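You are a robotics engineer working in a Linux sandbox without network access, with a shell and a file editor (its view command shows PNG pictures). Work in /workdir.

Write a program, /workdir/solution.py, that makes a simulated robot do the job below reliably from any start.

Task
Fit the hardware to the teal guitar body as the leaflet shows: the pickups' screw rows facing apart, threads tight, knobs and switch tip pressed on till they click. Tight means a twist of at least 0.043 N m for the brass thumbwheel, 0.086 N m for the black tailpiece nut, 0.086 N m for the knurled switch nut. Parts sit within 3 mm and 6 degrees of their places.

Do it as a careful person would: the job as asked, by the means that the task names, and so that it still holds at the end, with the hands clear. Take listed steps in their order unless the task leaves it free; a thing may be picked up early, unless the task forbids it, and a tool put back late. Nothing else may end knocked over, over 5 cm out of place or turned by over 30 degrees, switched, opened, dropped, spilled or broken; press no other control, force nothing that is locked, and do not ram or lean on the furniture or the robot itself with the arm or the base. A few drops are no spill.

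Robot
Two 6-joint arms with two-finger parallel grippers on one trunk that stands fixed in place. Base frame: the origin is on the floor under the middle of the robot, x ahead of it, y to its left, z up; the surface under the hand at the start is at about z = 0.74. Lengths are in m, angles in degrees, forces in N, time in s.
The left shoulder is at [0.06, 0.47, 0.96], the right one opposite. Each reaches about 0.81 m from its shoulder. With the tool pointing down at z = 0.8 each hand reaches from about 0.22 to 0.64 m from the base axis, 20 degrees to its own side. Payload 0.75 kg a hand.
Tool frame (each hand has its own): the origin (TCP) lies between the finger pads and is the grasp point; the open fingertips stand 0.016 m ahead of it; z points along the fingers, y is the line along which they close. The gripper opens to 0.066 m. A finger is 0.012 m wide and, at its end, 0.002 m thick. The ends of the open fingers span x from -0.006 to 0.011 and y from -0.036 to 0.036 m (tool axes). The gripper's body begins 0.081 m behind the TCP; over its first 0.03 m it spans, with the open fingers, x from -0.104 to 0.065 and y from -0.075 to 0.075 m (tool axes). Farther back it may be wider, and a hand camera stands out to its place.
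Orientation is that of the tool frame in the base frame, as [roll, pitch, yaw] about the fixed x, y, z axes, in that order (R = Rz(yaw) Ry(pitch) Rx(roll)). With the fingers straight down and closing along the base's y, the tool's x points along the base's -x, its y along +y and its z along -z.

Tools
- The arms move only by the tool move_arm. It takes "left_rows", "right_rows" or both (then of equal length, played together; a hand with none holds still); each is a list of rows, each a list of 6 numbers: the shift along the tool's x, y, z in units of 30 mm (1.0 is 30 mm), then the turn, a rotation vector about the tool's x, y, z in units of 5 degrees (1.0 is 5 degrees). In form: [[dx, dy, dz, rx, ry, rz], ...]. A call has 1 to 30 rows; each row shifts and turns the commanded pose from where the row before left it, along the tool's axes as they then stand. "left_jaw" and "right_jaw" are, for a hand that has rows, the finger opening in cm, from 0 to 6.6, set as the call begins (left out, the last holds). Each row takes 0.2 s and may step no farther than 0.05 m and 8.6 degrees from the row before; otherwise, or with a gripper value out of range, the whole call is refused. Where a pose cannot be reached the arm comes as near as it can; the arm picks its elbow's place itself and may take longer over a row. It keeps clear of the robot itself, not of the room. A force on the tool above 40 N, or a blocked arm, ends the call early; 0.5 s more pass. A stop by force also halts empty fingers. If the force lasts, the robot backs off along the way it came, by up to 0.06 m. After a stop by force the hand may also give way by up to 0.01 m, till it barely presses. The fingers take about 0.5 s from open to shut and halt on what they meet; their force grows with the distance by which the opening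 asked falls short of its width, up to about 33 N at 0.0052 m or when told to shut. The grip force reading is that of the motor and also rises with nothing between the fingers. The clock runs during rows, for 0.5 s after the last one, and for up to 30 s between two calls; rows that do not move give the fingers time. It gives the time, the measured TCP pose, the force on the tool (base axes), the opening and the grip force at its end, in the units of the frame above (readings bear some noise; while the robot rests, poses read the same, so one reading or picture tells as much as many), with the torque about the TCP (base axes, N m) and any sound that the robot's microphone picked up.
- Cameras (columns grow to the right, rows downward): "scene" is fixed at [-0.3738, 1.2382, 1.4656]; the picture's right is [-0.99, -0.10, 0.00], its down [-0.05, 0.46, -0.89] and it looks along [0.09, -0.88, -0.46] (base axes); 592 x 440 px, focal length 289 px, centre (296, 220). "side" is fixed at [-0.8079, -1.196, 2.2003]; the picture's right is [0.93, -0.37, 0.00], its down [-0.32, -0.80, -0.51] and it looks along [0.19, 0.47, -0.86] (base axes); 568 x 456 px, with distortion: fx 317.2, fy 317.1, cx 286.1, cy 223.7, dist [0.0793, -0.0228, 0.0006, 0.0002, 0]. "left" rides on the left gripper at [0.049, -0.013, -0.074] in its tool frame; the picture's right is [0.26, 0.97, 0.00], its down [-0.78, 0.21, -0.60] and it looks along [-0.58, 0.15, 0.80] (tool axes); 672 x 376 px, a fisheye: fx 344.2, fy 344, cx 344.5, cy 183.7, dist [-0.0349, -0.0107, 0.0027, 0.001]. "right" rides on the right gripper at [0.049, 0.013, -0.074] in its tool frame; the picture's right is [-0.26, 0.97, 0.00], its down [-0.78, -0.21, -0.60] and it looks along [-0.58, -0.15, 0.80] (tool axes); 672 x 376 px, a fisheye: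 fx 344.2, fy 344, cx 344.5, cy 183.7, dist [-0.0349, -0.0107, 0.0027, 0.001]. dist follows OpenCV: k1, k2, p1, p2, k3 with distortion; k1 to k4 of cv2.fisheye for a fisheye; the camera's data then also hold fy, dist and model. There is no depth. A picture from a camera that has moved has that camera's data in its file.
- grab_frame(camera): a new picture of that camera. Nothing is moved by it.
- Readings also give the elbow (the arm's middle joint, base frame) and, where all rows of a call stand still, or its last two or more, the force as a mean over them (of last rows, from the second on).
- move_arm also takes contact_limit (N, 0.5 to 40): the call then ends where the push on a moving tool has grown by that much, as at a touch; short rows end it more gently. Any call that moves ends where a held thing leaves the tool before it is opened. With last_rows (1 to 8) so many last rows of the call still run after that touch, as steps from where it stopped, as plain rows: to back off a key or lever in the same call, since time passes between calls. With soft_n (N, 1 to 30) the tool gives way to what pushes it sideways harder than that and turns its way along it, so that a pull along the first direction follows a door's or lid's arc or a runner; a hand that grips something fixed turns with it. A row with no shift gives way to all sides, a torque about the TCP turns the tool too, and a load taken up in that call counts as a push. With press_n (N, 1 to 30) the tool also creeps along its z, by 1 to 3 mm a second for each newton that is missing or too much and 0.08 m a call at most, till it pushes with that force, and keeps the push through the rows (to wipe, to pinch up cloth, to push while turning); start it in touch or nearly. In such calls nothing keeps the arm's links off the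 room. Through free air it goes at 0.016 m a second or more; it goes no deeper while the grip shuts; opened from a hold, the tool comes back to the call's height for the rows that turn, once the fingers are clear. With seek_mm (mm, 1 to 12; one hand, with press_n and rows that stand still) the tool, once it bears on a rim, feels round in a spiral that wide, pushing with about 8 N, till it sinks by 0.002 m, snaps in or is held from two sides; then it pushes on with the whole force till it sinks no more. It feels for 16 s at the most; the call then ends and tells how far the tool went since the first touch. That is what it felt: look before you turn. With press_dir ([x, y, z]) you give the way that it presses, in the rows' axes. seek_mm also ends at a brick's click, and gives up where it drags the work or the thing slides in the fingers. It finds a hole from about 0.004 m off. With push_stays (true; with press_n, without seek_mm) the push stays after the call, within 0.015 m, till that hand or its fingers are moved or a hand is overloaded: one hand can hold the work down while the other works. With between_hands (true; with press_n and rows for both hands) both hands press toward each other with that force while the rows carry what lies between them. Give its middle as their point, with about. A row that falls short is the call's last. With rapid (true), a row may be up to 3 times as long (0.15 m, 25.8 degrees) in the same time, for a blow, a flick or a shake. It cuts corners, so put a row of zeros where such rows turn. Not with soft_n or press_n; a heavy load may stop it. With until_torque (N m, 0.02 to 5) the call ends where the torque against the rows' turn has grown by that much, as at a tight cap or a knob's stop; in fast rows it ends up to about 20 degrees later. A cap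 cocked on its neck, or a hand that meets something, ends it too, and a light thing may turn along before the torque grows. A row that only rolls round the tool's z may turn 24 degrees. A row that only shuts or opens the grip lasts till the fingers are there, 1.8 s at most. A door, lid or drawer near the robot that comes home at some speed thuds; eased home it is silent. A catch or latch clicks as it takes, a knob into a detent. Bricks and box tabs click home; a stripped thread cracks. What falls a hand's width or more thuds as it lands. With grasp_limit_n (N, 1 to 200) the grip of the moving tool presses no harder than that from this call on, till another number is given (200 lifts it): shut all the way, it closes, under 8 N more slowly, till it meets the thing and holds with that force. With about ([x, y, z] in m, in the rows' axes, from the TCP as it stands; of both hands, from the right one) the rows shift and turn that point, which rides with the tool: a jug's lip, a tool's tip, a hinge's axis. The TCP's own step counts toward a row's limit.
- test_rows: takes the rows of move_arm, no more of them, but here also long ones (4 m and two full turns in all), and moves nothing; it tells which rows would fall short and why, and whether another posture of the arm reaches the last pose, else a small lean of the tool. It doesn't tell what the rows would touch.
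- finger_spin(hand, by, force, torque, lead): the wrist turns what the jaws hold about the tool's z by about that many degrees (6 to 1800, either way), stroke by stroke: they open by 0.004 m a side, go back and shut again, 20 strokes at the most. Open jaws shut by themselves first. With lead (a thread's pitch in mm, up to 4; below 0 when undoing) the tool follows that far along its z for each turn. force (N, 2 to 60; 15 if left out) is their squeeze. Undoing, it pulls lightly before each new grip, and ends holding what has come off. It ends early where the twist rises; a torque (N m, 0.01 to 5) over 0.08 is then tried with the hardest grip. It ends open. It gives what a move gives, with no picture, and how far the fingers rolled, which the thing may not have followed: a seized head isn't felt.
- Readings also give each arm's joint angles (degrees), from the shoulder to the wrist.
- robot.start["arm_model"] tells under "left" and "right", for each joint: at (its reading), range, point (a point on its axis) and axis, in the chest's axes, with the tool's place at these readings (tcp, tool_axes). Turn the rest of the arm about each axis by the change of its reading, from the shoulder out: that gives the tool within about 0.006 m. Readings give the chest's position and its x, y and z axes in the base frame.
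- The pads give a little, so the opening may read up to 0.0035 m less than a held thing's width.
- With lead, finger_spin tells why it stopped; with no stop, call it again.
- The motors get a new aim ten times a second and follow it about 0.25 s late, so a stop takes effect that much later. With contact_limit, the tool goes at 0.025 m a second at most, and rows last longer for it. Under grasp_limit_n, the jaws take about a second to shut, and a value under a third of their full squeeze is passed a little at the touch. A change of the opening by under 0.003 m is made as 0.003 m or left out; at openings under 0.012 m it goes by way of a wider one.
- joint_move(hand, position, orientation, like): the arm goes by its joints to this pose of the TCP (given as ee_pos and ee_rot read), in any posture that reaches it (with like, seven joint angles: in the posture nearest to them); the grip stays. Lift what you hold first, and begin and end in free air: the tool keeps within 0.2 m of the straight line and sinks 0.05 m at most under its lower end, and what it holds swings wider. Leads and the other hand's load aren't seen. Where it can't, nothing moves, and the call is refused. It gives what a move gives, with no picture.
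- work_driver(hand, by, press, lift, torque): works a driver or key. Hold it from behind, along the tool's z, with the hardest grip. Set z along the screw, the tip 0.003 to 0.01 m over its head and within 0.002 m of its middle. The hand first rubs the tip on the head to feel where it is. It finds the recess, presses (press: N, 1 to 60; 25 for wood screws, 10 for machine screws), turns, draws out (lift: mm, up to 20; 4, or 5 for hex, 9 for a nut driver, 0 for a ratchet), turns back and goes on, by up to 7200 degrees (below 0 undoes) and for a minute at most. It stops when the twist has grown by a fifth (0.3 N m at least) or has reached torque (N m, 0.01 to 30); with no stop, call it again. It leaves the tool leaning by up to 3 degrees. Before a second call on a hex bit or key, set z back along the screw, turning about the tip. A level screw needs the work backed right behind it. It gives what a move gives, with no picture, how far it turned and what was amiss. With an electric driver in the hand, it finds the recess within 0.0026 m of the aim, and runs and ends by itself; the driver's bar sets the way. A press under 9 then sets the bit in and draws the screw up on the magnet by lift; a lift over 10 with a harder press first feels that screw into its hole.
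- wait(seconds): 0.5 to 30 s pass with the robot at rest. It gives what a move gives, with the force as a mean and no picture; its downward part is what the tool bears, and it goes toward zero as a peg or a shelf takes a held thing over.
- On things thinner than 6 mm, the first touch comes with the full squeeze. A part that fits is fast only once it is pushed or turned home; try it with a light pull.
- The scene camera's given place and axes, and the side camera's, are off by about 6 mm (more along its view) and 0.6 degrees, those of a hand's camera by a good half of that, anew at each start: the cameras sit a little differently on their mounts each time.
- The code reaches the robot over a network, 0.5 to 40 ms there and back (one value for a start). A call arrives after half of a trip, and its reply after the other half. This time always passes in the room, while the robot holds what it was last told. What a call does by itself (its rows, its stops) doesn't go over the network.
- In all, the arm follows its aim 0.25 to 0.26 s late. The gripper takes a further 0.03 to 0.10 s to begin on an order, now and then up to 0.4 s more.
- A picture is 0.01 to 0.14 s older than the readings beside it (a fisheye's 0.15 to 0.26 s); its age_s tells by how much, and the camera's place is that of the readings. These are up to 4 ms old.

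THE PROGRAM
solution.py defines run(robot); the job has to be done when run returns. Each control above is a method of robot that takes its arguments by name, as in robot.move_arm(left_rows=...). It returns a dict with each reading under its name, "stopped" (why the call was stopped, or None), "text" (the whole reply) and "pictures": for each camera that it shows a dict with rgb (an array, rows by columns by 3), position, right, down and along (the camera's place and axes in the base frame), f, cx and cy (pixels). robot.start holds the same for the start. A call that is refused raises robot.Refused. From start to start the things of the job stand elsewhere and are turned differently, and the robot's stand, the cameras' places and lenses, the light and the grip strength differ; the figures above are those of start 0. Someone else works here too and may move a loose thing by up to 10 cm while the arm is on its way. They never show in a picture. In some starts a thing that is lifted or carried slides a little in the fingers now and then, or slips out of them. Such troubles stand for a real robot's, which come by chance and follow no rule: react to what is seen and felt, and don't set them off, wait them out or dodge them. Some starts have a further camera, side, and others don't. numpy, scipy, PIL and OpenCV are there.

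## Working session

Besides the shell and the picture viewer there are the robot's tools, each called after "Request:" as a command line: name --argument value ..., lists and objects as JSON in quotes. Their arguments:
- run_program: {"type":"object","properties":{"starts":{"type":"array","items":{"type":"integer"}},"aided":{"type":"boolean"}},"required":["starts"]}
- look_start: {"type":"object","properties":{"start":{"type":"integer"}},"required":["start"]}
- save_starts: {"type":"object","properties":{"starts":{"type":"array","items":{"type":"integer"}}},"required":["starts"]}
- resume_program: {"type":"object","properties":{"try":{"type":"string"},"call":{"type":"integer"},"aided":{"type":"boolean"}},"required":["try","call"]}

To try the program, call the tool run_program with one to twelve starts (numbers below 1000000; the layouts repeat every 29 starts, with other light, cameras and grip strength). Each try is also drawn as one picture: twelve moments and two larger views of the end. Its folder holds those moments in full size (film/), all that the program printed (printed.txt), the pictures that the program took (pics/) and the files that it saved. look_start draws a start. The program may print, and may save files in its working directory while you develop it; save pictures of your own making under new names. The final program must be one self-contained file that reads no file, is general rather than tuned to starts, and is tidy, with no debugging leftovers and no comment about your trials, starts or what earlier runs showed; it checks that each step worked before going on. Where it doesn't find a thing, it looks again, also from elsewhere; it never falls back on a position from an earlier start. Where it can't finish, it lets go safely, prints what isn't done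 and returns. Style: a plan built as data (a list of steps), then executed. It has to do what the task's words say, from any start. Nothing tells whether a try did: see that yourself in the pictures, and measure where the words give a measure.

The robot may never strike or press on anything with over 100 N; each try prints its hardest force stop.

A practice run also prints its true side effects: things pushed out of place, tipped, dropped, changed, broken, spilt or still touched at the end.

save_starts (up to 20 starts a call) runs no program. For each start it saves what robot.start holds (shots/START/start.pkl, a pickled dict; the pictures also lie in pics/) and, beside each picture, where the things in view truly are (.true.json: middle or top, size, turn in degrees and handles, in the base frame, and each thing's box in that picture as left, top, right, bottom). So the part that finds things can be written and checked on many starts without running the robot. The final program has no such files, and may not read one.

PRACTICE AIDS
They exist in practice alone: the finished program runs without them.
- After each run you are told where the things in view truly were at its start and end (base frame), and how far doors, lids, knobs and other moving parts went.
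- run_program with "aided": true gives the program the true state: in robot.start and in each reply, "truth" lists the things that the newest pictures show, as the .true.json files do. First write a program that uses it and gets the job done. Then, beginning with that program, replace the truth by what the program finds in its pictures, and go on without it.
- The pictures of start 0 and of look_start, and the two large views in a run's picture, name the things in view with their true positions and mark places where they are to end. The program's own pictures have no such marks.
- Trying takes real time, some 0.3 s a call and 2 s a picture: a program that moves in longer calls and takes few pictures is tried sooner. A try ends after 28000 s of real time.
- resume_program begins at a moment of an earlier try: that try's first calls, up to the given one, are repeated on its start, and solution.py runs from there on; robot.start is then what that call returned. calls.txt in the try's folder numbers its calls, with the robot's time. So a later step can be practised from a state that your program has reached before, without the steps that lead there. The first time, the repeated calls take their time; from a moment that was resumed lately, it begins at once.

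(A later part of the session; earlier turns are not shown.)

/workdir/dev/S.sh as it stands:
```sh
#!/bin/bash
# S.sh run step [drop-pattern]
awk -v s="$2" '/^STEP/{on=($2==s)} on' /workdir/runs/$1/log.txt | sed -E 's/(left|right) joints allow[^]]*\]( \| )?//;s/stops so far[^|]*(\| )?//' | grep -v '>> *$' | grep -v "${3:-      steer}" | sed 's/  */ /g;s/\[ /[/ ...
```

```bash
cd /workdir; for s in 150 160 166; do echo == $s; dev/S.sh 032_start$s 19; done
```

```text
== 150
STEP 19 switch tip t2103
 leg right last cost 12.0 lean 42 t2103 #1229 gap 65.8 ff 0 F [-3. -2. 3.] 
 inspect p133 switch tip [1.1 -2.2 -0.1 0. 0. 0.8] 42/43
 at [0.07 -0.45 -0.57 0.54 1.35 0.12] t2117 #1237 gap 27.8 ff 0 F [14. 5. -3.] 
 shut [0.16 -0.75 -0.49 0.54 1.35 0.12] t2118 #1238 gap 10.5 ff 22 F [11. 4. 0.] 
 body [-1.41 1.78 -2.33 0.04 -0.03 0.38] 34 68
 in hand p134 switch tip [-0.2 0.2 0.4 -0. 0. 0.1] 21/30
 put [-0.26 0.6 -1.38 -0.53 0.19 -0.09] t2135 #1244 gap 10.5 ff 22 F [-10. -9. 5.] 
 leg right last cost 1.6 lean 12 t2140 #1246 gap 18.4 ff 0 F [12. 10. -8.] 
 body [-0.12 0.42 -0.68 -0.06 0.05 -0.86] 167 223
 inspect p135 switch tip [0.1 -2.1 0.2 0. -0. 0.] 35/36
 at [0.08 -0.27 0.08 0.28 0.45 -0.05] t2155 #1255 gap 28.1 ff 0 F [6. 8. 3.] 
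 shut [1. -0.01 1.33 -0.02 0.45 -0.05] t2157 #1256 gap 10.5 ff 22 F [8. 11. 4.] 
 in hand p136 switch tip [-1.3 0.1 -0.4 -0.1 0.1 0.] 26/29
 body [1.96 -0.86 -0.27 -0. 0.02 0.66] 42 46
 host [1.25 -0.22 -0.18 0. 0.01 0.86] 38 60
 in hand p137 switch tip [-1.3 0.1 -0.4 -0. 0.1 0.] 28/29
 over [-0.59 1.48 10.93 -0.11 0.23 -0.17] t2168 #1266 gap 10.5 ff 22 F [-18. -12. -0.] 
 in [-0.18 1.08 5.95 0.39 0.23 -0.15] t2171 #1270 gap 10.5 ff 22 F [-0. 0. 3.] 
 down [-0.13 1.16 5.95 0.39 0.23 -0.15] t2174 #1273 gap 10.5 ff 22 F [4. 3. 9.] 
 #1276 >> the right tool went since the first touch: [-0.0054, -0.008, -0.0151] | stopped in row 2 (right hand): it sank and bears again, or is held from two sides
 seek [3.21 -7.65 -9.02 0.57 -0.05 1.14] t2192 #1277 gap 10.3 ff 22 F [-9. -6. -1.] 
 down [-0.61 1.79 3.39 1.87 0.14 1.17] t2196 #1280 gap 10.3 ff 22 F [16. 11. 6.] 
 press 9 [0.31 0.74 2.88] t2198 #1282 gap 10.5 ff 22 F [13. 9. 19.] 
 press 12 [-0.18 0.33 2.07] t2199 #1283 gap 10.3 ff 22 F [-8. -5. 17.] 
 press 14 [-6.81 -0.98 -14.25] t2200 #1284 gap 9.7 ff 22 F [8. 8. 15.] 
 press 9 [-4.37 -8.23 -25.53] t2214 #1295 gap 0.0 ff 18 F [10. 4. 14.] 

TROUBLE the switch tip did not click t2217 #1297 gap 0.0 ff 17 F [1. 1. -8.] 
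 body [-0.89 0.02 2.05 -0.02 0.1 -0.39] 156 227
 body [1.5 0.28 -0.38 -0.01 0.02 0.31] 47 51
 host [1.42 1.25 -0.32 -0.01 0.01 0.5] 21 34
 body [-0.6 -0.67 -0.65 0.09 0.16 -0.14] 82 103
 host [-2.48 -1.36 0.17 0.14 0.09 -0.06] 43 33
 relocated p141 switch tip [-0.5 -5.3 -7.6 2.7 -1.2 -0.] 10/83
 body [1.74 0.43 0.47 -0.01 0.02 -0.11] 87 103
 spot switch tip 0.84LB 0.31B 0.13L 0.12L 0.09LB 0.08LB
 body [0.69 -0.03 -0.4 -0.03 -0.04 -0.07] 70 91
 body [-2.01 1.41 -0.7 0.13 0.18 -0.14] 98 122
 body [0.2 0.8 -0.8 -0. 0.02 -0.61] 70 106
 body [0.39 0.72 0.89 -0.21 0.21 0.18] 102 128
 identify switch tip 1 0.97 [517.12 -124.05 787.] -144.80237377975664 [143, 144, 145, 146]
 leg right last cost 14.2 lean 42 t2258 #1317 gap 65.8 ff 0 F [24. 17. -1.] 
 body [-0.43 -0.72 -0.79 -0. -0. -0.31] 46 48
 inspect p147 switch tip [-0.3 -0.8 0.5 0.1 0. -1.] 41/46
 leg right relay cost 20.5 lean 0 t2271 #1320 gap 65.8 ff 0 F [-4. -5. 4.] 
 body [-0.4 -1.86 1.06 -0.06 0.21 0.83] 141 196
 inspect p148 switch tip [0.7 2.5 0.6 -0.1 0. 0.2] 61/55
 at [0.51 0.22 -0.04 0.14 -0.1 0.12] t2289 #1326 gap 27.9 ff 0 F [3. 2. 5.] 
 shut [0.8 1.04 2.17 -0.17 -0.3 0.12] t2291 #1327 gap 10.6 ff 22 F [-7. -4. 6.] 
 in hand p149 switch tip [-0.6 -0.1 -0.7 -0. -0.5 0.2] 35/38
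 put [0.51 -0.29 -0.63 -0.21 -0.14 0.39] t2300 #1332 gap 10.6 ff 22 F [8. 5. 2.] 
 leg right last cost 12.0 lean 42 t2304 #1334 gap 18.6 ff 0 F [0. 0. -11.] 
 inspect p150 switch tip [-0.5 -0.1 0.1 -0. -0. -0.3] 42/43
 at [0.19 0.39 -0.14 -0.14 0.4 0.02] t2312 #1339 gap 28.1 ff 0 F [3. 2. 6.] 
 shut [0.25 2.38 0.46 -0.34 0.4 0.02] t2314 #1340 gap 10.6 ff 22 F [11. 9. 8.] 
 body [0.18 0.37 -0.65 -0.04 0.13 0.24] 26 40
 in hand p151 switch tip [0.1 0. -0.1 -0. 0.4 0.] 18/30
 put [-1.16 -0.91 -0.58 -1.12 0.67 0.06] t2328 #1347 gap 10.6 ff 22 F [10. 4. 4.] 
 leg right last cost 1.6 lean 12 t2332 #1349 gap 18.6 ff 0 F [12. 9. -8.] 
 body [0.2 1.16 1.16 -0.27 0.06 -0.59] 200 259
 inspect p152 switch tip [0.8 2.4 0.1 0. -0. -0.] 38/38
 at [0.39 -0.91 0.58 0.33 0.37 0.38] t2348 #1359 gap 27.4 ff 0 F [8. 9. 2.] 
 shut [0.84 -1.03 1.21 0.15 0.36 0.48] t2350 #1360 gap 10.5 ff 22 F [8. 8. 2.] 
 in hand p153 switch tip [-0.4 -0. -0.3 -0. 0.1 0.] 27/31
 body [1.26 -1.13 -0.17 -0. 0.01 0.73] 42 47
 host [0.81 -0.65 0.13 0.01 -0.01 0.87] 35 61
 in hand p154 switch tip [-0.3 -0. -0.3 0. 0.1 -0.] 30/30
 over [-0.02 -1.64 8.03 -1.19 0.18 -0.01] t2360 #1370 gap 10.5 ff 22 F [-16. -12. -0.] 
 in [0.25 0.9 6.23 -0.49 0.18 0.] t2364 #1374 gap 10.5 ff 22 F [4. 2. 7.] 
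 #1376 >> the right tool went since the first touch: [-0.002, 0.0021, -0.004] | stopped in row 2 (right hand): it sank and bears again, or is held from two sides
 seek [-3.07 0.81 2.3 0.6 1.05 0.92] t2381 #1377 gap 10.3 ff 22 F [-5. -3. 1.] 
 down [1.49 -0.09 4.01 0.69 0.95 0.9] t2385 #1381 gap 10.3 ff 22 F [13. 8. -2.] 
 press 9 [-0.01 -0.92 3.82] t2388 #1383 gap 10.5 ff 22 F [9. 5. 22.] 
 press 12 [-4.75 -3.44 -10.4] t2389 #1384 gap 10.0 ff 22 F [-4. -4. 20.] 
 press 9 [-4.09 -8.4 -25.81] t2403 #1395 gap 0.0 ff 17 F [17. 11. 16.] 

TROUBLE the switch tip did not click t2406 #1397 gap 0.0 ff 17 F [4. 2. -6.] 
 body [-0.27 -1. 1.62 -0.04 0.13 -0.6] 138 189
 body [1.41 0.65 -0.33 -0.01 0.01 0.52] 44 47
 host [0.76 0.72 -0.2 0. -0. 0.61] 15 33
 body [-1.22 0.18 -0. 0.05 0.21 -0.52] 95 117
 host [-3.43 -0.3 -0.11 0.05 0.22 -0.36] 35 29
 relocated p158 switch tip [0.9 4.7 7.8 -0.9 -0.7 0.] 8/92
 body [3.11 0.15 0.82 0.01 0.04 -0.11] 80 97
 spot switch tip 0.73LB 0.24B 0.14L 0.13L 0.07L 0.07
 body [0.57 0.94 -0.3 -0.01 -0.01 -0.36] 56 69
 body [-2.89 -1.58 -0.14 0.01 0.11 0.71] 74 92
 body [-1.68 0.91 -0.76 0.02 0.01 -0.52] 47 77
 body [0.48 0.49 1.36 -0.12 0.1 -0.06] 113 129
 identify switch tip 1 0.87 [524.31 -147.6 787.] 124.93965643067293 [160, 161, 162, 163]
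 leg right relay cost 20.2 lean 0 t2447 #1417 gap 65.5 ff 0 F [13. 9. -1.] 
 body [-0.88 -0.41 -0.9 0.02 0.03 0.02] 37 42
 inspect p164 switch tip [-1.1 -0. 0.5 -0. -0. 0.7] 61/55
 at [1.15 -0.02 1.67 0.05 0.07 -0.38] t2464 #1426 gap 27.4 ff 0 F [9. 7. 2.] 
 shut [1.13 -0.16 1.77 0.05 0.07 -0.38] t2466 #1427 gap 10.5 ff 22 F [-4. -2. 2.] 
 in hand p165 switch tip [0.2 0.1 0.1 0. 1.1 0.2] 38/37
 put [-0.1 0.51 0.76 0.1 -0.05 -0.23] t2475 #1433 gap 10.5 ff 22 F [2. -3. 11.] 
 leg right last cost 12.1 lean 42 t2478 #1435 gap 18.4 ff 0 F [9. 4. -10.] 
 inspect p166 switch tip [-0.3 -1.1 0.1 -0. 0. 0.] 43/43
 at [0.85 0.16 1.05 -0.04 0.99 0.02] t2491 #1444 gap 28.1 ff 0 F [6. 3. 2.] 
 shut [0.81 0.3 1.15 -0.01 0.99 -0.13] t2493 #1445 gap 10.5 ff 22 F [4. 3. 3.] 
 body [-1.16 -0.41 0.17 0.04 -0.07 0.19] 44 48
 in hand p167 switch tip [-0.1 -0.1 0. -0. 0.7 0.] 15/28
 put [1.38 -1.96 -1.84 -1.11 -0.23 -0.19] t2507 #1452 gap 10.5 ff 22 F [3. 7. 6.] 
 leg right last cost 1.7 lean 12 t2511 #1454 gap 18.4 ff 0 F [4. 13. -8.] 
 body [-0.53 1.43 0.04 0.04 -0.18 0.05] 175 241
 inspect p168 switch tip [0.8 1.4 0.3 0. 0. -0.] 35/37
 at [0.57 0.18 0.44 -0.03 0.36 -0.56] t2525 #1462 gap 28.1 ff 0 F [-8. -14. 1.] 
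 shut [-1.17 0.11 -0.63 0.07 0.16 -0.56] t2527 #1463 gap 10.5 ff 22 F [-8. -16. -1.] 
 in hand p169 switch tip [1.2 -0. -0.3 0. 0.1 0.] 30/33
 body [0.79 -1.03 -0.16 -0. 0.01 0.39] 45 51
 host [1.07 -0.46 0.13 0.01 -0.02 0.46] 45 62
 in hand p170 switch tip [1.2 -0. -0.3 0. 0.1 -0.] 31/33
 over [-0.12 0.23 11.04 -0.46 0.05 0.25] t2539 #1473 gap 10.5 ff 22 F [-18. -14. -0.] 
 in [0.51 1.83 6.45 -0.26 0.05 0.35] t2542 #1477 gap 10.5 ff 22 F [17. 11. 5.] 
 #1479 >> the right tool went since the first touch: [0.0056, 0.0023, -0.0151] | stopped in row 2 (right hand): it sank and bears again, or is held from two sides
 seek [1.89 10.07 -9. 4.54 -0.32 0.39] t2559 #1480 gap 10.3 ff 22 F [-0. -1. 1.] 
 down [-1.31 0.92 2.81 3.75 -0.51 0.43] t2561 #1482 gap 10.3 ff 22 F [21. 15. -4.] 
 press 9 [-1.14 1.26 1.79] t2564 #1484 gap 10.6 ff 22 F [2. 0. 19.] 
 press 12 [-1.56 0.76 -3.42] t2565 #1485 gap 11.2 ff 25 F [-2. -2. 16.] 
 #1486 >> stopped in row 3 (right hand): the force on the tool passed its limit at 40 N (the readings are from after the stop)
 press 9 [-2.79 -1.27 -11.83] t2579 #1494 gap 0.0 ff 17 F [6. 4. 19.] 

TROUBLE the switch tip did not click t2582 #1496 gap 0.0 ff 16 F [2. -1. -8.] 
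 body [5.33 -3.19 1.8 -0.02 0.06 -1.12] 153 187
 body [1.11 0.89 -0.27 -0. 0.02 0.77] 51 57
 host [2.87 1.73 -0.1 0. 0.01 0.72] 15 32
 body [-0. -0.67 -0.49 0.01 0.05 -0.57] 14 14
 host [0.35 0.39 -0.49 0.02 0.05 -0.41] 23 37
 relocated p174 switch tip [-1.5 2. 2.5 -0.9 -0.5 -0.] 2/86
 body [-0.78 0.46 1.07 0.01 0.05 -0.06] 65 92
 spot switch tip 0.88LB 0.32B 0.17LB 0.12L 0.10B 0.10L
 body [-2.83 0.3 0.45 0.01 -0.01 0.16] 22 23
 body [1.08 -0.28 -1.05 -0.01 0.01 -0.04] 63 71
 body [0.58 1.92 -0.85 -0.06 -0.03 -0.73] 78 116
 body [0.6 -1.5 0.37 -0.08 0.05 0.47] 58 93
 identify switch tip 1 0.96 [567.66 -98.84 787.] 136.0567219706227 [176, 177, 178, 179]
 leg right relay cost 22.0 lean 14 t2619 #1515 gap 66.0 ff 0 F [13. 10. -2.] 
 body [0.25 -0.31 -0.07 -0.01 0. 0.48] 43 47
 inspect p180 switch tip [-0.6 1.3 0.4 -0. -0. -0.1] 58/53
 at [-0.31 0.31 -0.54 -0.26 0.48 -0.11] t2636 #1522 gap 28.1 ff 0 F [12. 9. 0.] 
 shut [0.23 1.31 -1.7 -0.35 0.88 -0.1] t2638 #1523 gap 10.6 ff 22 F [-15. -11. -0.] 
 in hand p181 switch tip [-1.7 0.1 -0.3 0. 0.4 0.1] 39/38
 put [0.44 1.37 -0.68 0.46 -0.2 -0.05] t2645 #1527 gap 10.6 ff 22 F [-1. 0. 9.] 
 leg right last cost 12.0 lean 42 t2648 #1529 gap 18.6 ff 0 F [10. 4. -10.] 
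 inspect p182 switch tip [-0.8 -1.5 0.1 -0. -0. -0.7] 43/43
 at [0.62 -0.56 -0.28 -0.07 1.19 0.] t2658 #1533 gap 27.6 ff 0 F [11. 6. -2.] 
 shut [0.31 -1.11 1.05 -0.14 1.19 0.29] t2659 #1534 gap 10.5 ff 22 F [4. 2. 0.] 
 body [-1.39 0.31 -0.83 -0.02 0.04 -0.32] 24 24
 in hand p183 switch tip [1.1 0.2 0.2 0. 0.3 0.] 12/30
 put [-0.25 -0.56 -0.59 -0.77 0.09 0.67] t2674 #1541 gap 10.3 ff 22 F [1. 1. 6.] 
 leg right last cost 1.6 lean 12 t2678 #1543 gap 18.4 ff 0 F [12. 10. -8.] 
 body [1.03 0.65 0.06 -0.24 0.16 -0.61] 178 250
 inspect p184 switch tip [0.3 1.8 0.2 0. -0. -0.] 37/37
 at [-0.82 -0.51 -0.14 0.22 0.35 -0.28] t2689 #1548 gap 28.1 ff 0 F [-13. -14. 2.] 
 shut [-2.08 -1.03 -0.17 0.04 0.06 -0.18] t2691 #1549 gap 10.5 ff 22 F [-12. -14. 2.] 
 in hand p185 switch tip [-0.9 0. -0.3 -0. 0.1 0.] 26/31
 body [0.26 -1.09 -0.09 -0.01 0. 0.97] 56 60
 host [-1.8 -3.29 0.79 0.05 -0.08 0.81] 73 61
 in hand p186 switch tip [-0.8 -0.1 -0.5 0.1 0.1 -0.] 29/32
 over [0.23 -0.52 9.67 -0.84 0.14 0.08] t2702 #1559 gap 10.5 ff 22 F [-15. -10. -1.] 
 in [-0.06 1.04 4.57 -0.54 0.05 0.08] t2704 #1561 gap 10.5 ff 22 F [14. 8. 5.] 
 down [0.12 0.82 3.57 -0.44 0.05 0.08] t2707 #1564 gap 10.5 ff 22 F [10. 5. -1.] 
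 press 9 [-0.93 -1.13 -2.14] t2709 #1566 gap 10.6 ff 22 F [-4. -3. 19.] 
 press 12 [-3.45 -2.94 -10.96] t2711 #1567 gap 10.2 ff 22 F [9. 6. 19.] 
 #1568 >> heard: snap
 body [0.33 1.6 0.42 -0. 0.04 0.19] 58 93
 host [0.33 -0.09 0.41 0. 0.05 -0.12] 46 32
 released p187 switch tip [0.1 0.4 -0. 0.5 0.5 0.] 33/34
 truth []
== saved 19 call 1572
END fails [] t2721
== 160
STEP 19 switch tip t2389
 leg right relay cost 13.8 lean 0 t2389 #1397 gap 65.9 ff 0 F [-21. -16. -2.] 
 inspect p160 switch tip [-2.3 1.4 0.6 0. -0. 0.5] 61/56
 at [0. 0.03 0.04 0.06 -0.26 0.17] t2401 #1403 gap 27.7 ff 0 F [7. -0. 1.] 
 shut [0.79 0.24 0.22 0.06 -0.16 0.16] t2403 #1404 gap 10.6 ff 25 F [4. 1. -1.] 
 body [-2.47 -0.4 -0.08 0.1 -0.21 -0.32] 124 141
 in hand p161 switch tip [0.1 0.1 -0.6 0. -1. 0.2] 46/43
 put [-1.23 -0.48 0.19 0.22 0.13 0.08] t2412 #1409 gap 10.6 ff 25 F [10. 17. 9.] 
 leg right last cost 10.7 lean 42 t2414 #1411 gap 18.7 ff 0 F [-3. -2. -8.] 
 body [2.13 3.51 0.19 0.43 -0.05 -0.28] 155 201
 inspect p162 switch tip [-3. 3.5 0.2 -0. -0. -178.9] 23/23
 leg right relay cost 18.8 lean 0 t2422 #1414 gap 65.5 ff 0 F [0. 5. 4.] 
 body [-1.61 -3.86 1.39 -0.12 -0.31 0.22] 209 275
 inspect p163 switch tip [-2. 3.7 0.6 -0. 0.1 179.3] 59/57
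 leg right last cost 10.8 lean 42 t2432 #1416 gap 65.5 ff 0 F [-11. -18. -0.] 
 body [1.67 3.43 -1.6 0.42 0.02 -0.26] 158 194
 inspect p164 switch tip [-1.8 0.9 0.1 0. -0. -0.8] 30/29
 at [-0.82 0.77 0.05 -0.12 -0.82 0.25] t2448 #1425 gap 27.4 ff 0 F [4. 9. 1.] 
 shut [-0.96 -2.05 0.47 0.11 -0.73 0.17] t2449 #1426 gap 10.4 ff 25 F [3. 5. 1.] 
 body [-0. 1.89 0.96 0.04 -0.1 0.45] 27 27
 in hand p165 switch tip [-0.2 0. -0.1 0. 1.7 0.2] 35/39
 put [0.24 -0.26 0.02 0.07 -0.09 0.12] t2460 #1431 gap 10.4 ff 25 F [-9. -6. 8.] 
 leg right last cost 0.3 lean 6 t2464 #1433 gap 18.4 ff 0 F [12. 6. -10.] 
 body [-0.22 -4.97 0.87 -0. -0.19 0.45] 96 108
 inspect p166 switch tip [-1.3 1.4 0.2 0.1 0. 0.] 36/36
 at [-0.87 -0.12 0.22 0.2 -0.08 -0.14] t2474 #1439 gap 28.1 ff 0 F [-6. -7. -2.] 
 shut [-1.57 0.31 -0.9 0.38 0.12 -0.27] t2476 #1440 gap 10.1 ff 26 F [-8. -8. -1.] 
 in hand p167 switch tip [0. 0.2 0. 0.1 0. -0.] 28/31
 body [-0.24 1.22 -0.56 -0.01 -0.05 0.23] 53 53
 host [-0.43 1.09 -0.7 -0.02 -0.02 0.22] 25 35
 in hand p168 switch tip [-0. 0.2 0.2 0.1 0. -0.] 28/30
 over [0.06 0.12 9.84 0.03 -0.05 -0.18] t2482 #1446 gap 10.1 ff 25 F [6. 4. 2.] 
 in [0.02 2.62 6.89 1.25 -0.06 -0.06] t2486 #1450 gap 10.3 ff 24 F [10. 5. 10.] 
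 #1452 >> the right tool went since the first touch: [0.0013, 0.0009, -0.0046] | stopped in row 2 (right hand): it sank and bears again, or is held from two sides
 seek [0.05 4.61 2.01 2.74 0.02 -0.19] t2501 #1453 gap 10.3 ff 25 F [10. 8. 3.] 
 down [-1.18 3.05 7.31 3.65 0.03 -0.09] t2504 #1457 gap 10.3 ff 25 F [20. 15. 2.] 
 body [0.68 -0.74 -0.54 -0.01 -0.03 0.16] 40 40
 host [1.17 -1.98 0.15 0.03 -0.09 -0.14] 60 59
 in hand p170 switch tip [2.9 0.1 0.1 -0. -0.1 -0.] 15/35
 over [-0.06 -0.98 9.4 -1. -0.06 0.12] t2515 #1467 gap 10.3 ff 25 F [-17. -12. -2.] 
 in [0.29 1.92 6.61 -0.6 -0.06 0.08] t2519 #1471 gap 10.3 ff 25 F [26. 16. 1.] 
 #1473 >> the right tool went since the first touch: [0.0022, 0.0015, -0.0059] | stopped in row 2 (right hand): it sank and bears again, or is held from two sides
 seek [0.33 6.38 -1.78 0.58 -0.28 -0.25] t2533 #1474 gap 10.4 ff 25 F [13. 9. 4.] 
 down [0.33 -0.33 3.76 0.78 -0.31 -0.24] t2537 #1478 gap 10.3 ff 25 F [21. 13. -2.] 
 press 9 [-2.35 -2.51 -6.32] t2539 #1480 gap 10.8 ff 25 F [10. 6. 19.] 
 press 9 [-2.85 -1.8 -12.51] t2549 #1487 gap 0.0 ff 18 F [-13. -9. 14.] 

TROUBLE the switch tip did not click t2551 #1489 gap 0.0 ff 18 F [-5. -2. -7.] 
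 body [-0.67 0.84 0.63 0.02 -0.13 -0.49] 130 151
 body [0.96 1.73 -0.38 -0.01 0.01 0.22] 31 35
 host [-2.16 2.41 0.06 0.01 -0.03 0.72] 21 35
 body [-3. -0.76 -1.62 0.23 0.01 -0.08] 99 114
 host [-3.65 -1.38 -1.75 0.22 0.02 -0.13] 28 23
 relocated p174 switch tip [0. 0. 0. 0. 0. -0.] 0/79
 body [2.2 -0.35 0.26 -0.02 -0.05 0.27] 74 80
 spot switch tip 0.79LB 0.48B 0.13LB 0.09LB 0.03
 body [0.72 0.68 0.07 0. -0.02 -0.32] 40 43
 body [-2.12 0.45 -0.51 0.1 0.05 -0.03] 85 102
 body [0.48 0.2 1.63 -0.05 -0.17 -0.17] 88 103
 body [0.97 0.91 -0.47 0.16 -0.05 0.26] 134 142
 identify switch tip 1 0.92 [505.7 -178.44 787.] -81.78616810800033 [176, 177, 178, 179]
< truncated lines 237-292 >
... -0.65 -0.49] t2782 #1603 gap 10.1 ff 25 F [-1. -2. 2.] 
 in hand p198 switch tip [0.9 0.2 0.2 0.1 -0. -0.] 28/30
 body [1.76 0.12 -0.61 -0.01 -0.01 0.76] 37 40
 host [3.13 2. -0.87 -0.03 0.01 0.95] 21 49
 in hand p199 switch tip [0.9 0.3 0.3 0. 0. -0.] 27/31
 over [0.33 -0.35 9.53 -0.25 -0.1 -0.09] t2787 #1608 gap 10.1 ff 25 F [11. 6. 3.] 
 in [0.42 3.11 6.66 0.94 -0.11 -0.25] t2791 #1612 gap 10.1 ff 24 F [22. 13. 4.] 
 #1614 >> the right tool went since the first touch: [-0.0038, -0.0002, -0.0057]
 seek [-1.4 -0.91 0.69 1.64 -0.06 -0.27] t2809 #1615 gap 10.4 ff 25 F [20. 15. 8.] 
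 down [-1.28 -0.69 1.72 1.72 -0.16 -0.39] t2811 #1617 gap 10.4 ff 26 F [-15. -8. -4.] 
 #1619 >> heard: snap
 press 9 [-2.53 -0.05 -4.87] t2813 #1619 gap 10.4 ff 26 F [8. 6. 19.] 
 body [-0.75 -1.49 -0.26 -0.01 -0.03 -0.07] 52 52
 host [-1.76 0.67 -0.07 -0. -0.05 0.46] 12 20
 released p201 switch tip [0.3 -0.9 -2.4 -0.3 -0.2 -0.] 32/32
 truth []
== saved 19 call 1624
END fails [] t2823
== 166
STEP 19 switch tip t2283
 leg right last cost 12.0 lean 42 t2283 #1356 gap 65.7 ff 0 F [25. 20. -0.] 
 inspect p157 switch tip [0.8 0. 0.4 0. 0.1 -177.6] 60/54
 leg right relay cost 15.0 lean 0 t2289 #1358 gap 65.7 ff 0 F [6. 1. 5.] 
 inspect p158 switch tip [-0.5 -1.2 -0.1 -0. -0. -1.2] 60/54
 at [-0.33 -0.14 0.02 0.15 0.1 -0.01] t2300 #1363 gap 27.6 ff 0 F [8. 4. -0.] 
 shut [0. -0.37 0.22 0.16 0.09 -0.01] t2302 #1364 gap 10.5 ff 33 F [7. 4. -1.] 
 in hand p159 switch tip [-0.3 0.1 -0. 0. -0.1 0.3] 43/40
 put [0.02 -0.15 -0.52 0.18 0.06 -0.12] t2314 #1371 gap 10.5 ff 33 F [7. 6. -2.] 
 leg right last cost 11.9 lean 42 t2317 #1373 gap 18.6 ff 0 F [-2. -2. -11.] 
 inspect p160 switch tip [0.2 0.9 0.1 0. 0. 0.9] 58/53
 at [-0.26 0.07 0.43 0.34 -0.16 -0.32] t2330 #1380 gap 27.6 ff 0 F [-6. -4. 5.] 
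 shut [0.17 0.9 0.52 0.31 -0.05 -0.39] t2332 #1381 gap 10.2 ff 33 F [-6. -2. 6.] 
 body [-0.68 -0.49 -1.35 0.07 -0.08 -1.77] 66 75
 in hand p161 switch tip [0.1 0.1 0.1 0. 0. -0.] 24/28
 put [0.72 -0.48 -0.9 -0.29 -0.17 -0.24] t2346 #1388 gap 10.2 ff 33 F [3. 6. 2.] 
 leg right last cost 1.4 lean 12 t2349 #1390 gap 18.3 ff 0 F [4. 15. -8.] 
 body [-2.79 1.89 -0.39 0.11 -0.03 1.] 178 206
 inspect p162 switch tip [1.1 1.7 0.3 0.1 0.1 0.] 35/36
 at [-0.95 -0.1 -0.48 -0.13 0.16 -0.33] t2362 #1397 gap 27.9 ff 0 F [5. 11. 1.] 
 shut [0.51 -0.32 -0.33 -0.4 0.37 -0.34] t2364 #1398 gap 10.2 ff 33 F [3. 8. 2.] 
 in hand p163 switch tip [-0.5 -0.1 -0.3 0.1 0.1 -0.] 27/30
 body [2.68 0.93 -0.25 -0. 0.03 1.3] 47 47
 host [3.09 2.32 -0.39 -0.01 0.05 1.5] 22 52
 in hand p164 switch tip [-0.6 -0. -0.3 0. 0.1 -0.] 27/31
 over [-0.13 -0.05 10.58 -1.12 0.09 0.01] t2375 #1408 gap 10.2 ff 33 F [8. 6. 3.] 
 in [0.17 1.62 7.79 -0.22 0.13 -0.01] t2378 #1412 gap 10.2 ff 33 F [2. 1. 7.] 
 #1414 >> the right tool went since the first touch: [-0.0019, -0.0088, -0.0086] | stopped in row 2 (right hand): it sank and bears again, or is held from two sides
 seek [5.79 -5.26 -0.78 -0.66 0.09 -1.14] t2395 #1415 gap 10.2 ff 33 F [7. 5. 3.] 
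 down [5.67 1.06 3.84 0.7 -0.59 -2.04] t2399 #1419 gap 10.2 ff 33 F [19. 7. 3.] 
 body [-0.88 0.06 0.65 0.01 0.03 0.09] 61 68
 host [-0.99 1.61 1.09 0.04 -0.01 0.39] 26 56
 in hand p166 switch tip [0.4 0.1 0. 0. 0. -0.] 21/33
 over [0.27 0.5 10.9 0.22 -0.1 0.15] t2409 #1429 gap 10.2 ff 33 F [2. 2. 2.] 
 in [0.08 0.91 5.91 0.73 -0.18 0.12] t2413 #1433 gap 10.2 ff 33 F [-4. -4. 6.] 
 down [0.24 2.22 5.21 1.14 -0.26 0.16] t2416 #1436 gap 10.2 ff 34 F [17. 14. 11.] 
 press 9 [1.41 0.97 5.35] t2418 #1438 gap 10.2 ff 33 F [-7. -7. 9.] 
 press 12 [1.54 0.8 5.3] t2419 #1439 gap 10.2 ff 33 F [10. 7. 21.] 
 press 14 [1.57 0.72 5.26] t2420 #1440 gap 10.2 ff 33 F [4. 3. 22.] 
 press 16 [1.49 0.56 5.23] t2422 #1441 gap 10.2 ff 33 F [-12. -10. 20.] 
 press 18 [1.38 0.37 5.13] t2423 #1442 gap 10.2 ff 32 F [-1. -2. 25.] 
 press 20 [-1.59 -0.12 -3.33] t2424 #1443 gap 10.2 ff 33 F [8. 5. 26.] 

TROUBLE the switch tip did not click t2436 #1453 gap 0.0 ff 24 F [-5. -4. -8.] 
 body [-0.4 -1.01 1.81 -0.05 0.23 -1.25] 155 173
 body [0.42 3.12 -0.3 -0.01 0. 0.01] 31 31
 host [0.28 3.62 -0.43 -0.01 0.01 0.12] 10 30
 body [-1.7 -2.17 -0.66 0.14 0.05 0.31] 94 102
 host [-3.47 -2.72 -0.64 0.15 0.04 0.41] 26 26
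 relocated p169 switch tip [-2.8 2.9 5.7 13.7 -0.3 -0.1] 17/81
 body [3.29 -0.46 0.75 0.02 0.03 -0.35] 66 85
 spot switch tip 0.16LB 0.08L 0.06L 0.05 0.03L
 body [-0.69 1.21 0.71 0.04 0.02 -0.07] 197 240
 spot switch tip 0.08L 0.06L 0.03 0.03L
 body [-0.2 0.34 -0.2 0.01 -0.01 0.18] 53 64
 spot switch tip 0.17LB 0.15LB 0.14LB 0.11LB 0.08L 0.07L
 body [0.81 -1.22 -0.49 0.01 -0.02 -0.2] 191 218
 spot switch tip 0.23LB 0.15LB 0.12LB 0.10LB 0.10B 0.08L
 body [-0.36 0.95 -0.41 -0.01 0.06 -0.26] 79 103
 spot switch tip 0.17LB 0.16LB 0.08B 0.08B 0.07LB 0.07L
 body [0.49 0.2 0.39 -0.1 0.05 0.09] 134 191
 spot switch tip 0.16LB 0.13LB 0.07LB 0.07L 0.07L 0.07L
 body [-1.73 -1.19 -0.26 -0.05 -0.01 -0.04] 135 168
 spot switch tip 0.18LB 0.16LB 0.08B 0.08LB 0.07L 0.07L
 body [0.28 3.61 -1.76 0.04 -0.05 0.98] 80 115
 spot switch tip 0.16LB 0.08L 0.08B 0.07LB 0.07B 0.06L
 body [-0.06 -4.42 0.51 0.01 -0.07 -0.72] 203 238
 spot switch tip 0.17LB 0.16LB 0.08LB 0.07L 0.07L 0.07L
 body [0.84 3.52 0.14 0. 0.07 -0.39] 109 142
 spot switch tip 0.19LB 0.10LB 0.07L 0.07L 0.07L 0.06L
 spot switch tip 0.10L 0.09L 0.08L 0.06L 0.04 0.04
 spot switch tip 0.20LB 0.10LB 0.07L 0.06L 0.06L 0.04L
 body [-0.32 -1.76 0.02 0. -0. 0.13] 13 13
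 body [0.56 -1.67 -0.12 0.04 -0.02 0.72] 47 53
 body [-0.47 1.89 -1.28 0.04 -0.03 -1.21] 79 110
 body [-0.07 -1.65 1.24 0.05 0.06 1.] 126 135
 identify switch tip 1 0.69 [557.61 -99.51 787.] 95.65089299078434 [197, 198, 199, 200]
 leg right relay cost 26.9 lean 21 t2595 #1532 gap 66.0 ff 0 F [21. 17. 2.] 
 body [0.88 1.82 -0.13 -0. 0.02 -0.27] 30 31
 inspect p201 switch tip [1.8 -5. 0.1 0. 0. -4.7] 29/52
 at [-0.08 0.02 0.38 -0.11 0.16 0.03] t2610 #1537 gap 40.9 ff 0 F [-19. -14. 3.] 
 shut [-0.96 -0.77 0.04 -0.22 0.05 0.03] t2612 #1538 gap 10.2 ff 33 F [-17. -11. 3.] 
 in hand p202 switch tip [-3.3 -0.4 -0.4 -0. 0.8 -0.1] 17/36
 put [0.17 -0.11 -0.32 0.11 0.01 0.35] t2620 #1542 gap 9.9 ff 33 F [-1. 3. 8.] 
 leg right last cost 12.1 lean 42 t2623 #1544 gap 18.9 ff 0 F [10. 7. -10.] 
 inspect p203 switch tip [1.2 5.3 0.1 -0. 0. 1.1] 5/53

TROUBLE the switch tip is not where it was t2632 #1547 gap 66.0 ff 0 F [4. 2. 4.] 
 body [-0. 0. 0. 0. 0. 0.] 0 0
 spot switch tip 0.85L 0.44 0.11 0.08L 0.06L 0.06L
 body [-0. 0. 0. 0. 0. 0.] 0 0
 body [-0.37 0.62 -0.23 -0.03 0.02 -0.56] 54 57
 body [0. 0. 0. 0. 0. -0.] 0 0
 body [-0.55 1.58 0.13 0. 0.03 -0.57] 40 46
 identify switch tip 1 0.91 [382.76 -270.22 740.] 82.65713401252523 [205, 206, 207, 208]
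 leg right last cost 12.0 lean 42 t2661 #1560 gap 66.0 ff 0 F [-13. -8. 1.] 
 inspect p209 switch tip [-0.9 -0.3 0.6 0. -0. 1.1] 59/53
 at [-0.06 0.1 0.74 0.51 0.13 -0.1] t2675 #1566 gap 27.9 ff 0 F [2. 2. 3.] 
 shut [-0.18 -0.41 0.79 0.54 0.23 -0.03] t2676 #1567 gap 10.2 ff 33 F [-4. -2. 5.] 
 body [0.88 -4.53 -0.64 0.18 -0.01 0.17] 72 79
 in hand p210 switch tip [0.8 -0.2 -0.1 -0. 0.3 -0.] 11/30
 put [0.72 -1.3 -0.29 -0.36 -0.44 -0.] t2690 #1574 gap 10.2 ff 33 F [-2. 1. 7.] 
 leg right last cost 1.4 lean 12 t2694 #1576 gap 18.3 ff 0 F [5. 15. -8.] 
 body [-1.92 -0.97 0.05 0.08 0.04 1.] 186 226
 inspect p211 switch tip [0.3 -0.2 0.4 0. 0. 0.] 33/36
 at [-0.25 0.49 -0.39 -0.08 0.33 0.36] t2704 #1580 gap 27.9 ff 0 F [-9. -21. 2.] 
 shut [-0.95 -0.78 -0.59 -0.08 0.18 -0.13] t2706 #1581 gap 10.5 ff 33 F [-9. -16. 3.] 
 in hand p212 switch tip [0.3 -0.1 -0.2 0.1 0.1 -0.] 28/31
 body [1.64 1.12 0.1 0. 0.02 1.22] 50 51
 host [0.9 2.41 0.27 0.02 0.01 1.55] 18 51
 in hand p213 switch tip [0.2 -0. -0.2 0. 0.1 -0.] 28/31
 over [-0.11 0.05 9.77 -0.52 0.13 0.11] t2714 #1587 gap 10.2 ff 33 F [-19. -14. -2.] 
 in [0.15 1.77 7.47 0.58 0.09 -0.06] t2718 #1591 gap 10.2 ff 33 F [15. 10. 8.] 
 #1593 >> the right tool went since the first touch: [-0.0001, 0.0003, -0.0045]
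 seek [-0.49 2.58 2.93 2.14 0.65 -0.3] t2735 #1594 gap 10.2 ff 33 F [-14. -5. 4.] 
 down [0.41 1.72 6.37 2.36 0.47 -0.35] t2739 #1598 gap 10.2 ff 33 F [25. 19. -1.] 
 body [-0.33 1.06 0.67 0.01 0.05 -0.02] 60 64
 host [-1.48 2.63 0.84 0.02 0.03 0.41] 21 39
 in hand p215 switch tip [2.3 0. 0.1 -0. -0. 0.] 10/34

TROUBLE the switch tip lies badly in the fingers t2742 #1601 gap 10.2 ff 33 F [3. 1. 4.] 
 body [-1.9 -2.49 0.23 0.07 -0.04 -0.73] 80 89
 in hand p216 switch tip [2.7 -0. 0.2 -0. -0.1 0.] 11/35
 put [-0.22 1.07 0.58 -0.09 -0.26 -0.22] t2753 #1608 gap 10.2 ff 33 F [-11. -24. 0.] 
 body [1.79 0.88 1.37 -0.02 0.1 -0.45] 178 207
 spot switch tip 0.77LB 0.17B 0.07LB
 body [-0.98 -0.09 -0.85 0.03 -0.03 -0.] 176 223
 body [-0.16 0.03 0.37 0.04 0.12 0.1] 107 118
 body [-0.19 0.53 1.85 0.09 -0.11 0.05] 100 133
 identify switch tip 1 0.91 [314.9 78.26 787.] 161.8317392310383 [218, 219, 220]
 leg left relay cost 22.5 lean 14 t2778 #1620 gap 65.7 ff 0 F [9. -15. -3.] 
 body [0.55 -0.64 0.67 0.04 0.08 -0.33] 83 107
 inspect p221 switch tip [-0.2 0.3 0. 0. -0. -0.4] 43/44
 at [-0.53 -0.58 -0.19 -0.15 0.29 -0.15] t2789 #1624 gap 27.6 ff 0 F [1. -5. 8.] 
 shut [-0.32 -0.19 0.4 -0.18 0.18 0.05] t2791 #1625 gap 10.2 ff 33 F [1. -6. 9.] 
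 in hand p222 switch tip [-0.7 -0.1 -0.1 0. -0.3 -0.3] 28/29
 put [-0.54 0.33 -1.01 1.14 1.02 -0.12] t2798 #1629 gap 10.2 ff 33 F [4. -5. 9.] 
 leg left last cost 11.8 lean 42 t2800 #1631 gap 18.3 ff 0 F [-1. 4. -9.] 
 inspect p223 switch tip [-0.4 -1.3 0.1 0. -0. -0.8] 60/54
 at [0.06 -0.68 0.46 0.19 -0.03 0.14] t2816 #1636 gap 27.6 ff 0 F [-6. 2. 8.] 
 shut [0.04 -1.46 1.37 0.22 -0.13 0.22] t2818 #1637 gap 10.2 ff 33 F [-6. 0. 4.] 
 body [0.62 1.14 -0.78 -0.01 0.07 0.57] 32 35
 in hand p224 switch tip [1.7 -0.3 0.3 -0. 0.2 -0.] 9/33
 put [-1.27 -1.31 -0.95 -0.11 -0.31 0.36] t2833 #1644 gap 10.2 ff 32 F [1. -1. 2.] 
 leg right last cost 1.7 lean 12 t2761 #1646 gap 18.3 ff 0 F [12. 3. -2.] 
 body [-0.54 0.05 0.14 -0.06 0.04 -0.34] 71 80
 inspect p225 switch tip [0.2 0.3 0.3 -0. 0.1 0.] 36/36
 at [-0.25 -0.36 -0.5 0.03 0.03 0.33] t2851 #1654 gap 27.9 ff 0 F [-17. -15. 2.] 
 shut [-1.09 -0.11 -0.61 0.02 -0.06 0.33] t2852 #1655 gap 10.2 ff 33 F [-17. -15. 2.] 
 in hand p226 switch tip [0.9 0. -0.1 -0. 0.1 -0.] 23/32
 body [1.64 -0.17 0.28 0.01 0.05 1.25] 46 46
 host [1.35 1.07 0.03 0.01 0.07 1.51] 17 49
 in hand p227 switch tip [0.8 0. -0.2 0. 0.1 -0.] 32/32
 over [0.13 0.14 9.8 0.37 0.21 0.] t2859 #1661 gap 10.2 ff 33 F [-22. -18. -0.] 
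 in [0. 2.33 7.22 0.68 0.22 0.07] t2862 #1665 gap 10.2 ff 33 F [16. 13. 12.] 
 #1667 >> the right tool went since the first touch: [0.0026, -0.0008, -0.0079] | stopped in row 2 (right hand): it sank and bears again, or is held from two sides
 seek [2.56 3.8 -0.89 1.1 0.04 -0.07] t2868 #1668 gap 9.9 ff 33 F [5. 4. 2.] 
 down [3.02 1.18 3.29 0.87 -0.26 -0.61] t2871 #1672 gap 10.2 ff 33 F [31. 18. -4.] 
 press 9 [2.33 -4.32 -0.27] t2874 #1674 gap 10.2 ff 33 F [22. 14. 29.] 
 #1675 >> stopped in row 1 (right hand): the force on the tool passed its limit at 40 N (the readings are from after the stop)
 press 9 [-3.1 -2.35 -11.2] t2886 #1684 gap 0.0 ff 25 F [-18. -15. 15.] 

TROUBLE the switch tip did not click t2888 #1686 gap 0.0 ff 25 F [1. 1. -7.] 
 body [-0.63 -1.39 0.52 -0.05 0.14 -1.25] 138 156
 body [0.06 3.42 -0.04 -0. 0. -0.01] 38 38
 host [-2.15 5.2 0.24 0.01 -0.03 0.58] 16 21
 body [-0.28 -4.38 -0.95 0.11 -0.05 -0.33] 94 100
 host [-2.78 -3.82 -0.8 0.12 -0.07 0.06] 17 32
 relocated p231 switch tip [4.5 -3.8 0. 1.6 0.5 -0.] 9/82
 body [3.29 -1.68 0.18 0.01 0.02 -0.26] 65 74
 spot switch tip 0.82B 0.65LB 0.08L 0.05
 body [0. 0. 0. 0. 0. 0.] 0 0
 body [-0.67 2.21 0.41 -0.01 -0.04 0.42] 55 68
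 body [-0.42 1.16 -1.31 0.03 -0.03 -1.25] 70 95
 body [0.16 -1.08 1.28 0.01 0.08 1.16] 79 86
 identify switch tip 1 0.86 [567.18 -115.29 787.] 85.0785584939225 [233, 234, 235, 236]
 leg right relay cost 22.4 lean 14 t2928 #1706 gap 66.0 ff 0 F [12. 10. -2.] 
 body [-0.73 0.59 0.36 0.01 0.05 -0.45] 95 110
 inspect p237 switch tip [0.1 -0.2 -0. 0. 0. 4.4] 43/43
 at [1.71 -0.84 -2.07 -0.18 -0.21 -0.52] t2944 #1716 gap 27.9 ff 0 F [11. 8. 3.] 
 shut [0.55 -0.52 0.53 -0.18 -0.11 -0.48] t2945 #1717 gap 10.5 ff 33 F [20. 15. 4.] 
 in hand p238 switch tip [-0.3 -0. -0.2 0. -0.1 -0.1] 23/29
 put [-0.02 -0.43 -0.69 -0.12 0.05 0.45] t2954 #1721 gap 10.5 ff 33 F [2. 4. 6.] 
 leg right relay cost 15.1 lean 0 t2957 #1723 gap 18.6 ff 0 F [1. 1. -8.] 
 inspect p239 switch tip [0.1 4.7 -0.1 -0. -0. -2.] 57/53
 at [-0.54 -0.19 -0.14 -0.21 0.16 0.27] t2970 #1731 gap 27.9 ff 0 F [-2. -2. -5.] 
 shut [-0.16 -0.73 -0.21 -0.11 0.35 0.17] t2971 #1732 gap 10.5 ff 33 F [-3. -3. 0.] 
 in hand p240 switch tip [-1. 0. -0.4 0. 0. 0.] 42/41
 put [-0.06 0.38 -0.08 -0.04 -0.03 -0.38] t2977 #1736 gap 10.5 ff 33 F [-5. -6. 6.] 
 leg right last cost 12.0 lean 42 t2980 #1738 gap 18.3 ff 0 F [-2. -3. -10.] 
 inspect p241 switch tip [2.1 0.5 0.3 0. -0. 0.1] 60/54
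 at [-0.09 0.39 0.13 -0.06 -0.17 0.03] t2992 #1743 gap 27.9 ff 0 F [-6. -5. 9.] 
 shut [-0.5 2.39 1.29 -0.61 -0.14 -0.34] t2993 #1744 gap 10.2 ff 33 F [-4. -2. 6.] 
 body [0.76 -1.17 -1.29 0.12 0.02 -0.95] 76 81
 in hand p242 switch tip [0.6 -0.1 -0.5 -0. -0. -0.] 26/30
 put [0.77 -0.75 -0.96 -0.91 -0.27 -0.08] t3007 #1751 gap 10.2 ff 33 F [1. 9. 3.] 
 leg right last cost 1.4 lean 12 t3010 #1753 gap 18.3 ff 0 F [6. 15. -8.] 
 body [-1.37 -0.69 0.3 0.11 -0.06 1.] 203 226
 inspect p243 switch tip [0.6 0.4 0.4 0. 0. 0.] 34/36
 at [-0.22 0.21 0.46 -0.17 0.65 0.23] t3025 #1761 gap 27.9 ff 0 F [-6. -12. -1.] 
 shut [-0.73 0.27 -1.27 -0.18 0.75 0.19] t3027 #1762 gap 10.5 ff 34 F [-9. -17. -0.] 
 in hand p244 switch tip [-0.4 -0.1 -0.2 -0. 0. 0.] 27/31
 body [1.12 1.45 0.45 0.01 0.04 1.24] 75 78
 host [0.31 2.85 0.48 0.02 0.04 1.59] 17 47
 in hand p245 switch tip [-0.5 -0.1 -0.2 0. 0.1 -0.] 29/31
 over [-0.34 -0.49 9.11 -0.85 0.01 0.17] t3036 #1770 gap 10.5 ff 33 F [-20. -14. -2.] 
 in [0.14 1.39 7.71 0.05 -0.03 0.04] t3039 #1773 gap 10.5 ff 33 F [-4. -3. 7.] 
 #1775 >> the right tool went since the first touch: [-0.0028, -0.0013, -0.0043] | stopped in row 2 (right hand): it sank and bears again, or is held from two sides
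 seek [-0.86 -1.24 3.04 0.34 -0.04 0.01] t3055 #1776 gap 10.5 ff 33 F [4. 4. 3.] 
 down [-0.92 -1.32 3.14 0.34 -0.04 0.01] t3056 #1777 gap 10.5 ff 33 F [2. 1. -4.] 
 press 9 [-1.2 -0.22 2.46] t3058 #1779 gap 10.5 ff 33 F [-6. -5. 18.] 
 press 12 [-1.08 -0.17 2.32] t3059 #1780 gap 10.2 ff 33 F [-18. -15. 24.] 
 press 14 [-1.07 -0.2 2.14] t3060 #1781 gap 10.2 ff 33 F [-10. -8. 26.] 
 press 16 [-0.84 -0.19 1.87] t3062 #1782 gap 10.2 ff 33 F [-9. -6. 27.] 
 press 18 [-0.94 -0.27 1.6] t3063 #1783 gap 10.2 ff 33 F [-8. -7. 28.] 
 #1784 >> heard: snap
 press 20 [-3.42 -1.96 -6.28] t3064 #1784 gap 10.2 ff 34 F [5. 4. 26.] 
 body [0.69 -2.38 -0.11 -0.01 0.01 -0.36] 25 25
 host [-0.19 -0.47 0.13 0.01 -0.01 0.1] 17 29
 released p247 switch tip [-0.1 -0.7 -2. -0.3 0.2 -0.] 31/31
 truth []
== saved 19 call 1789
END fails [] t3073
```

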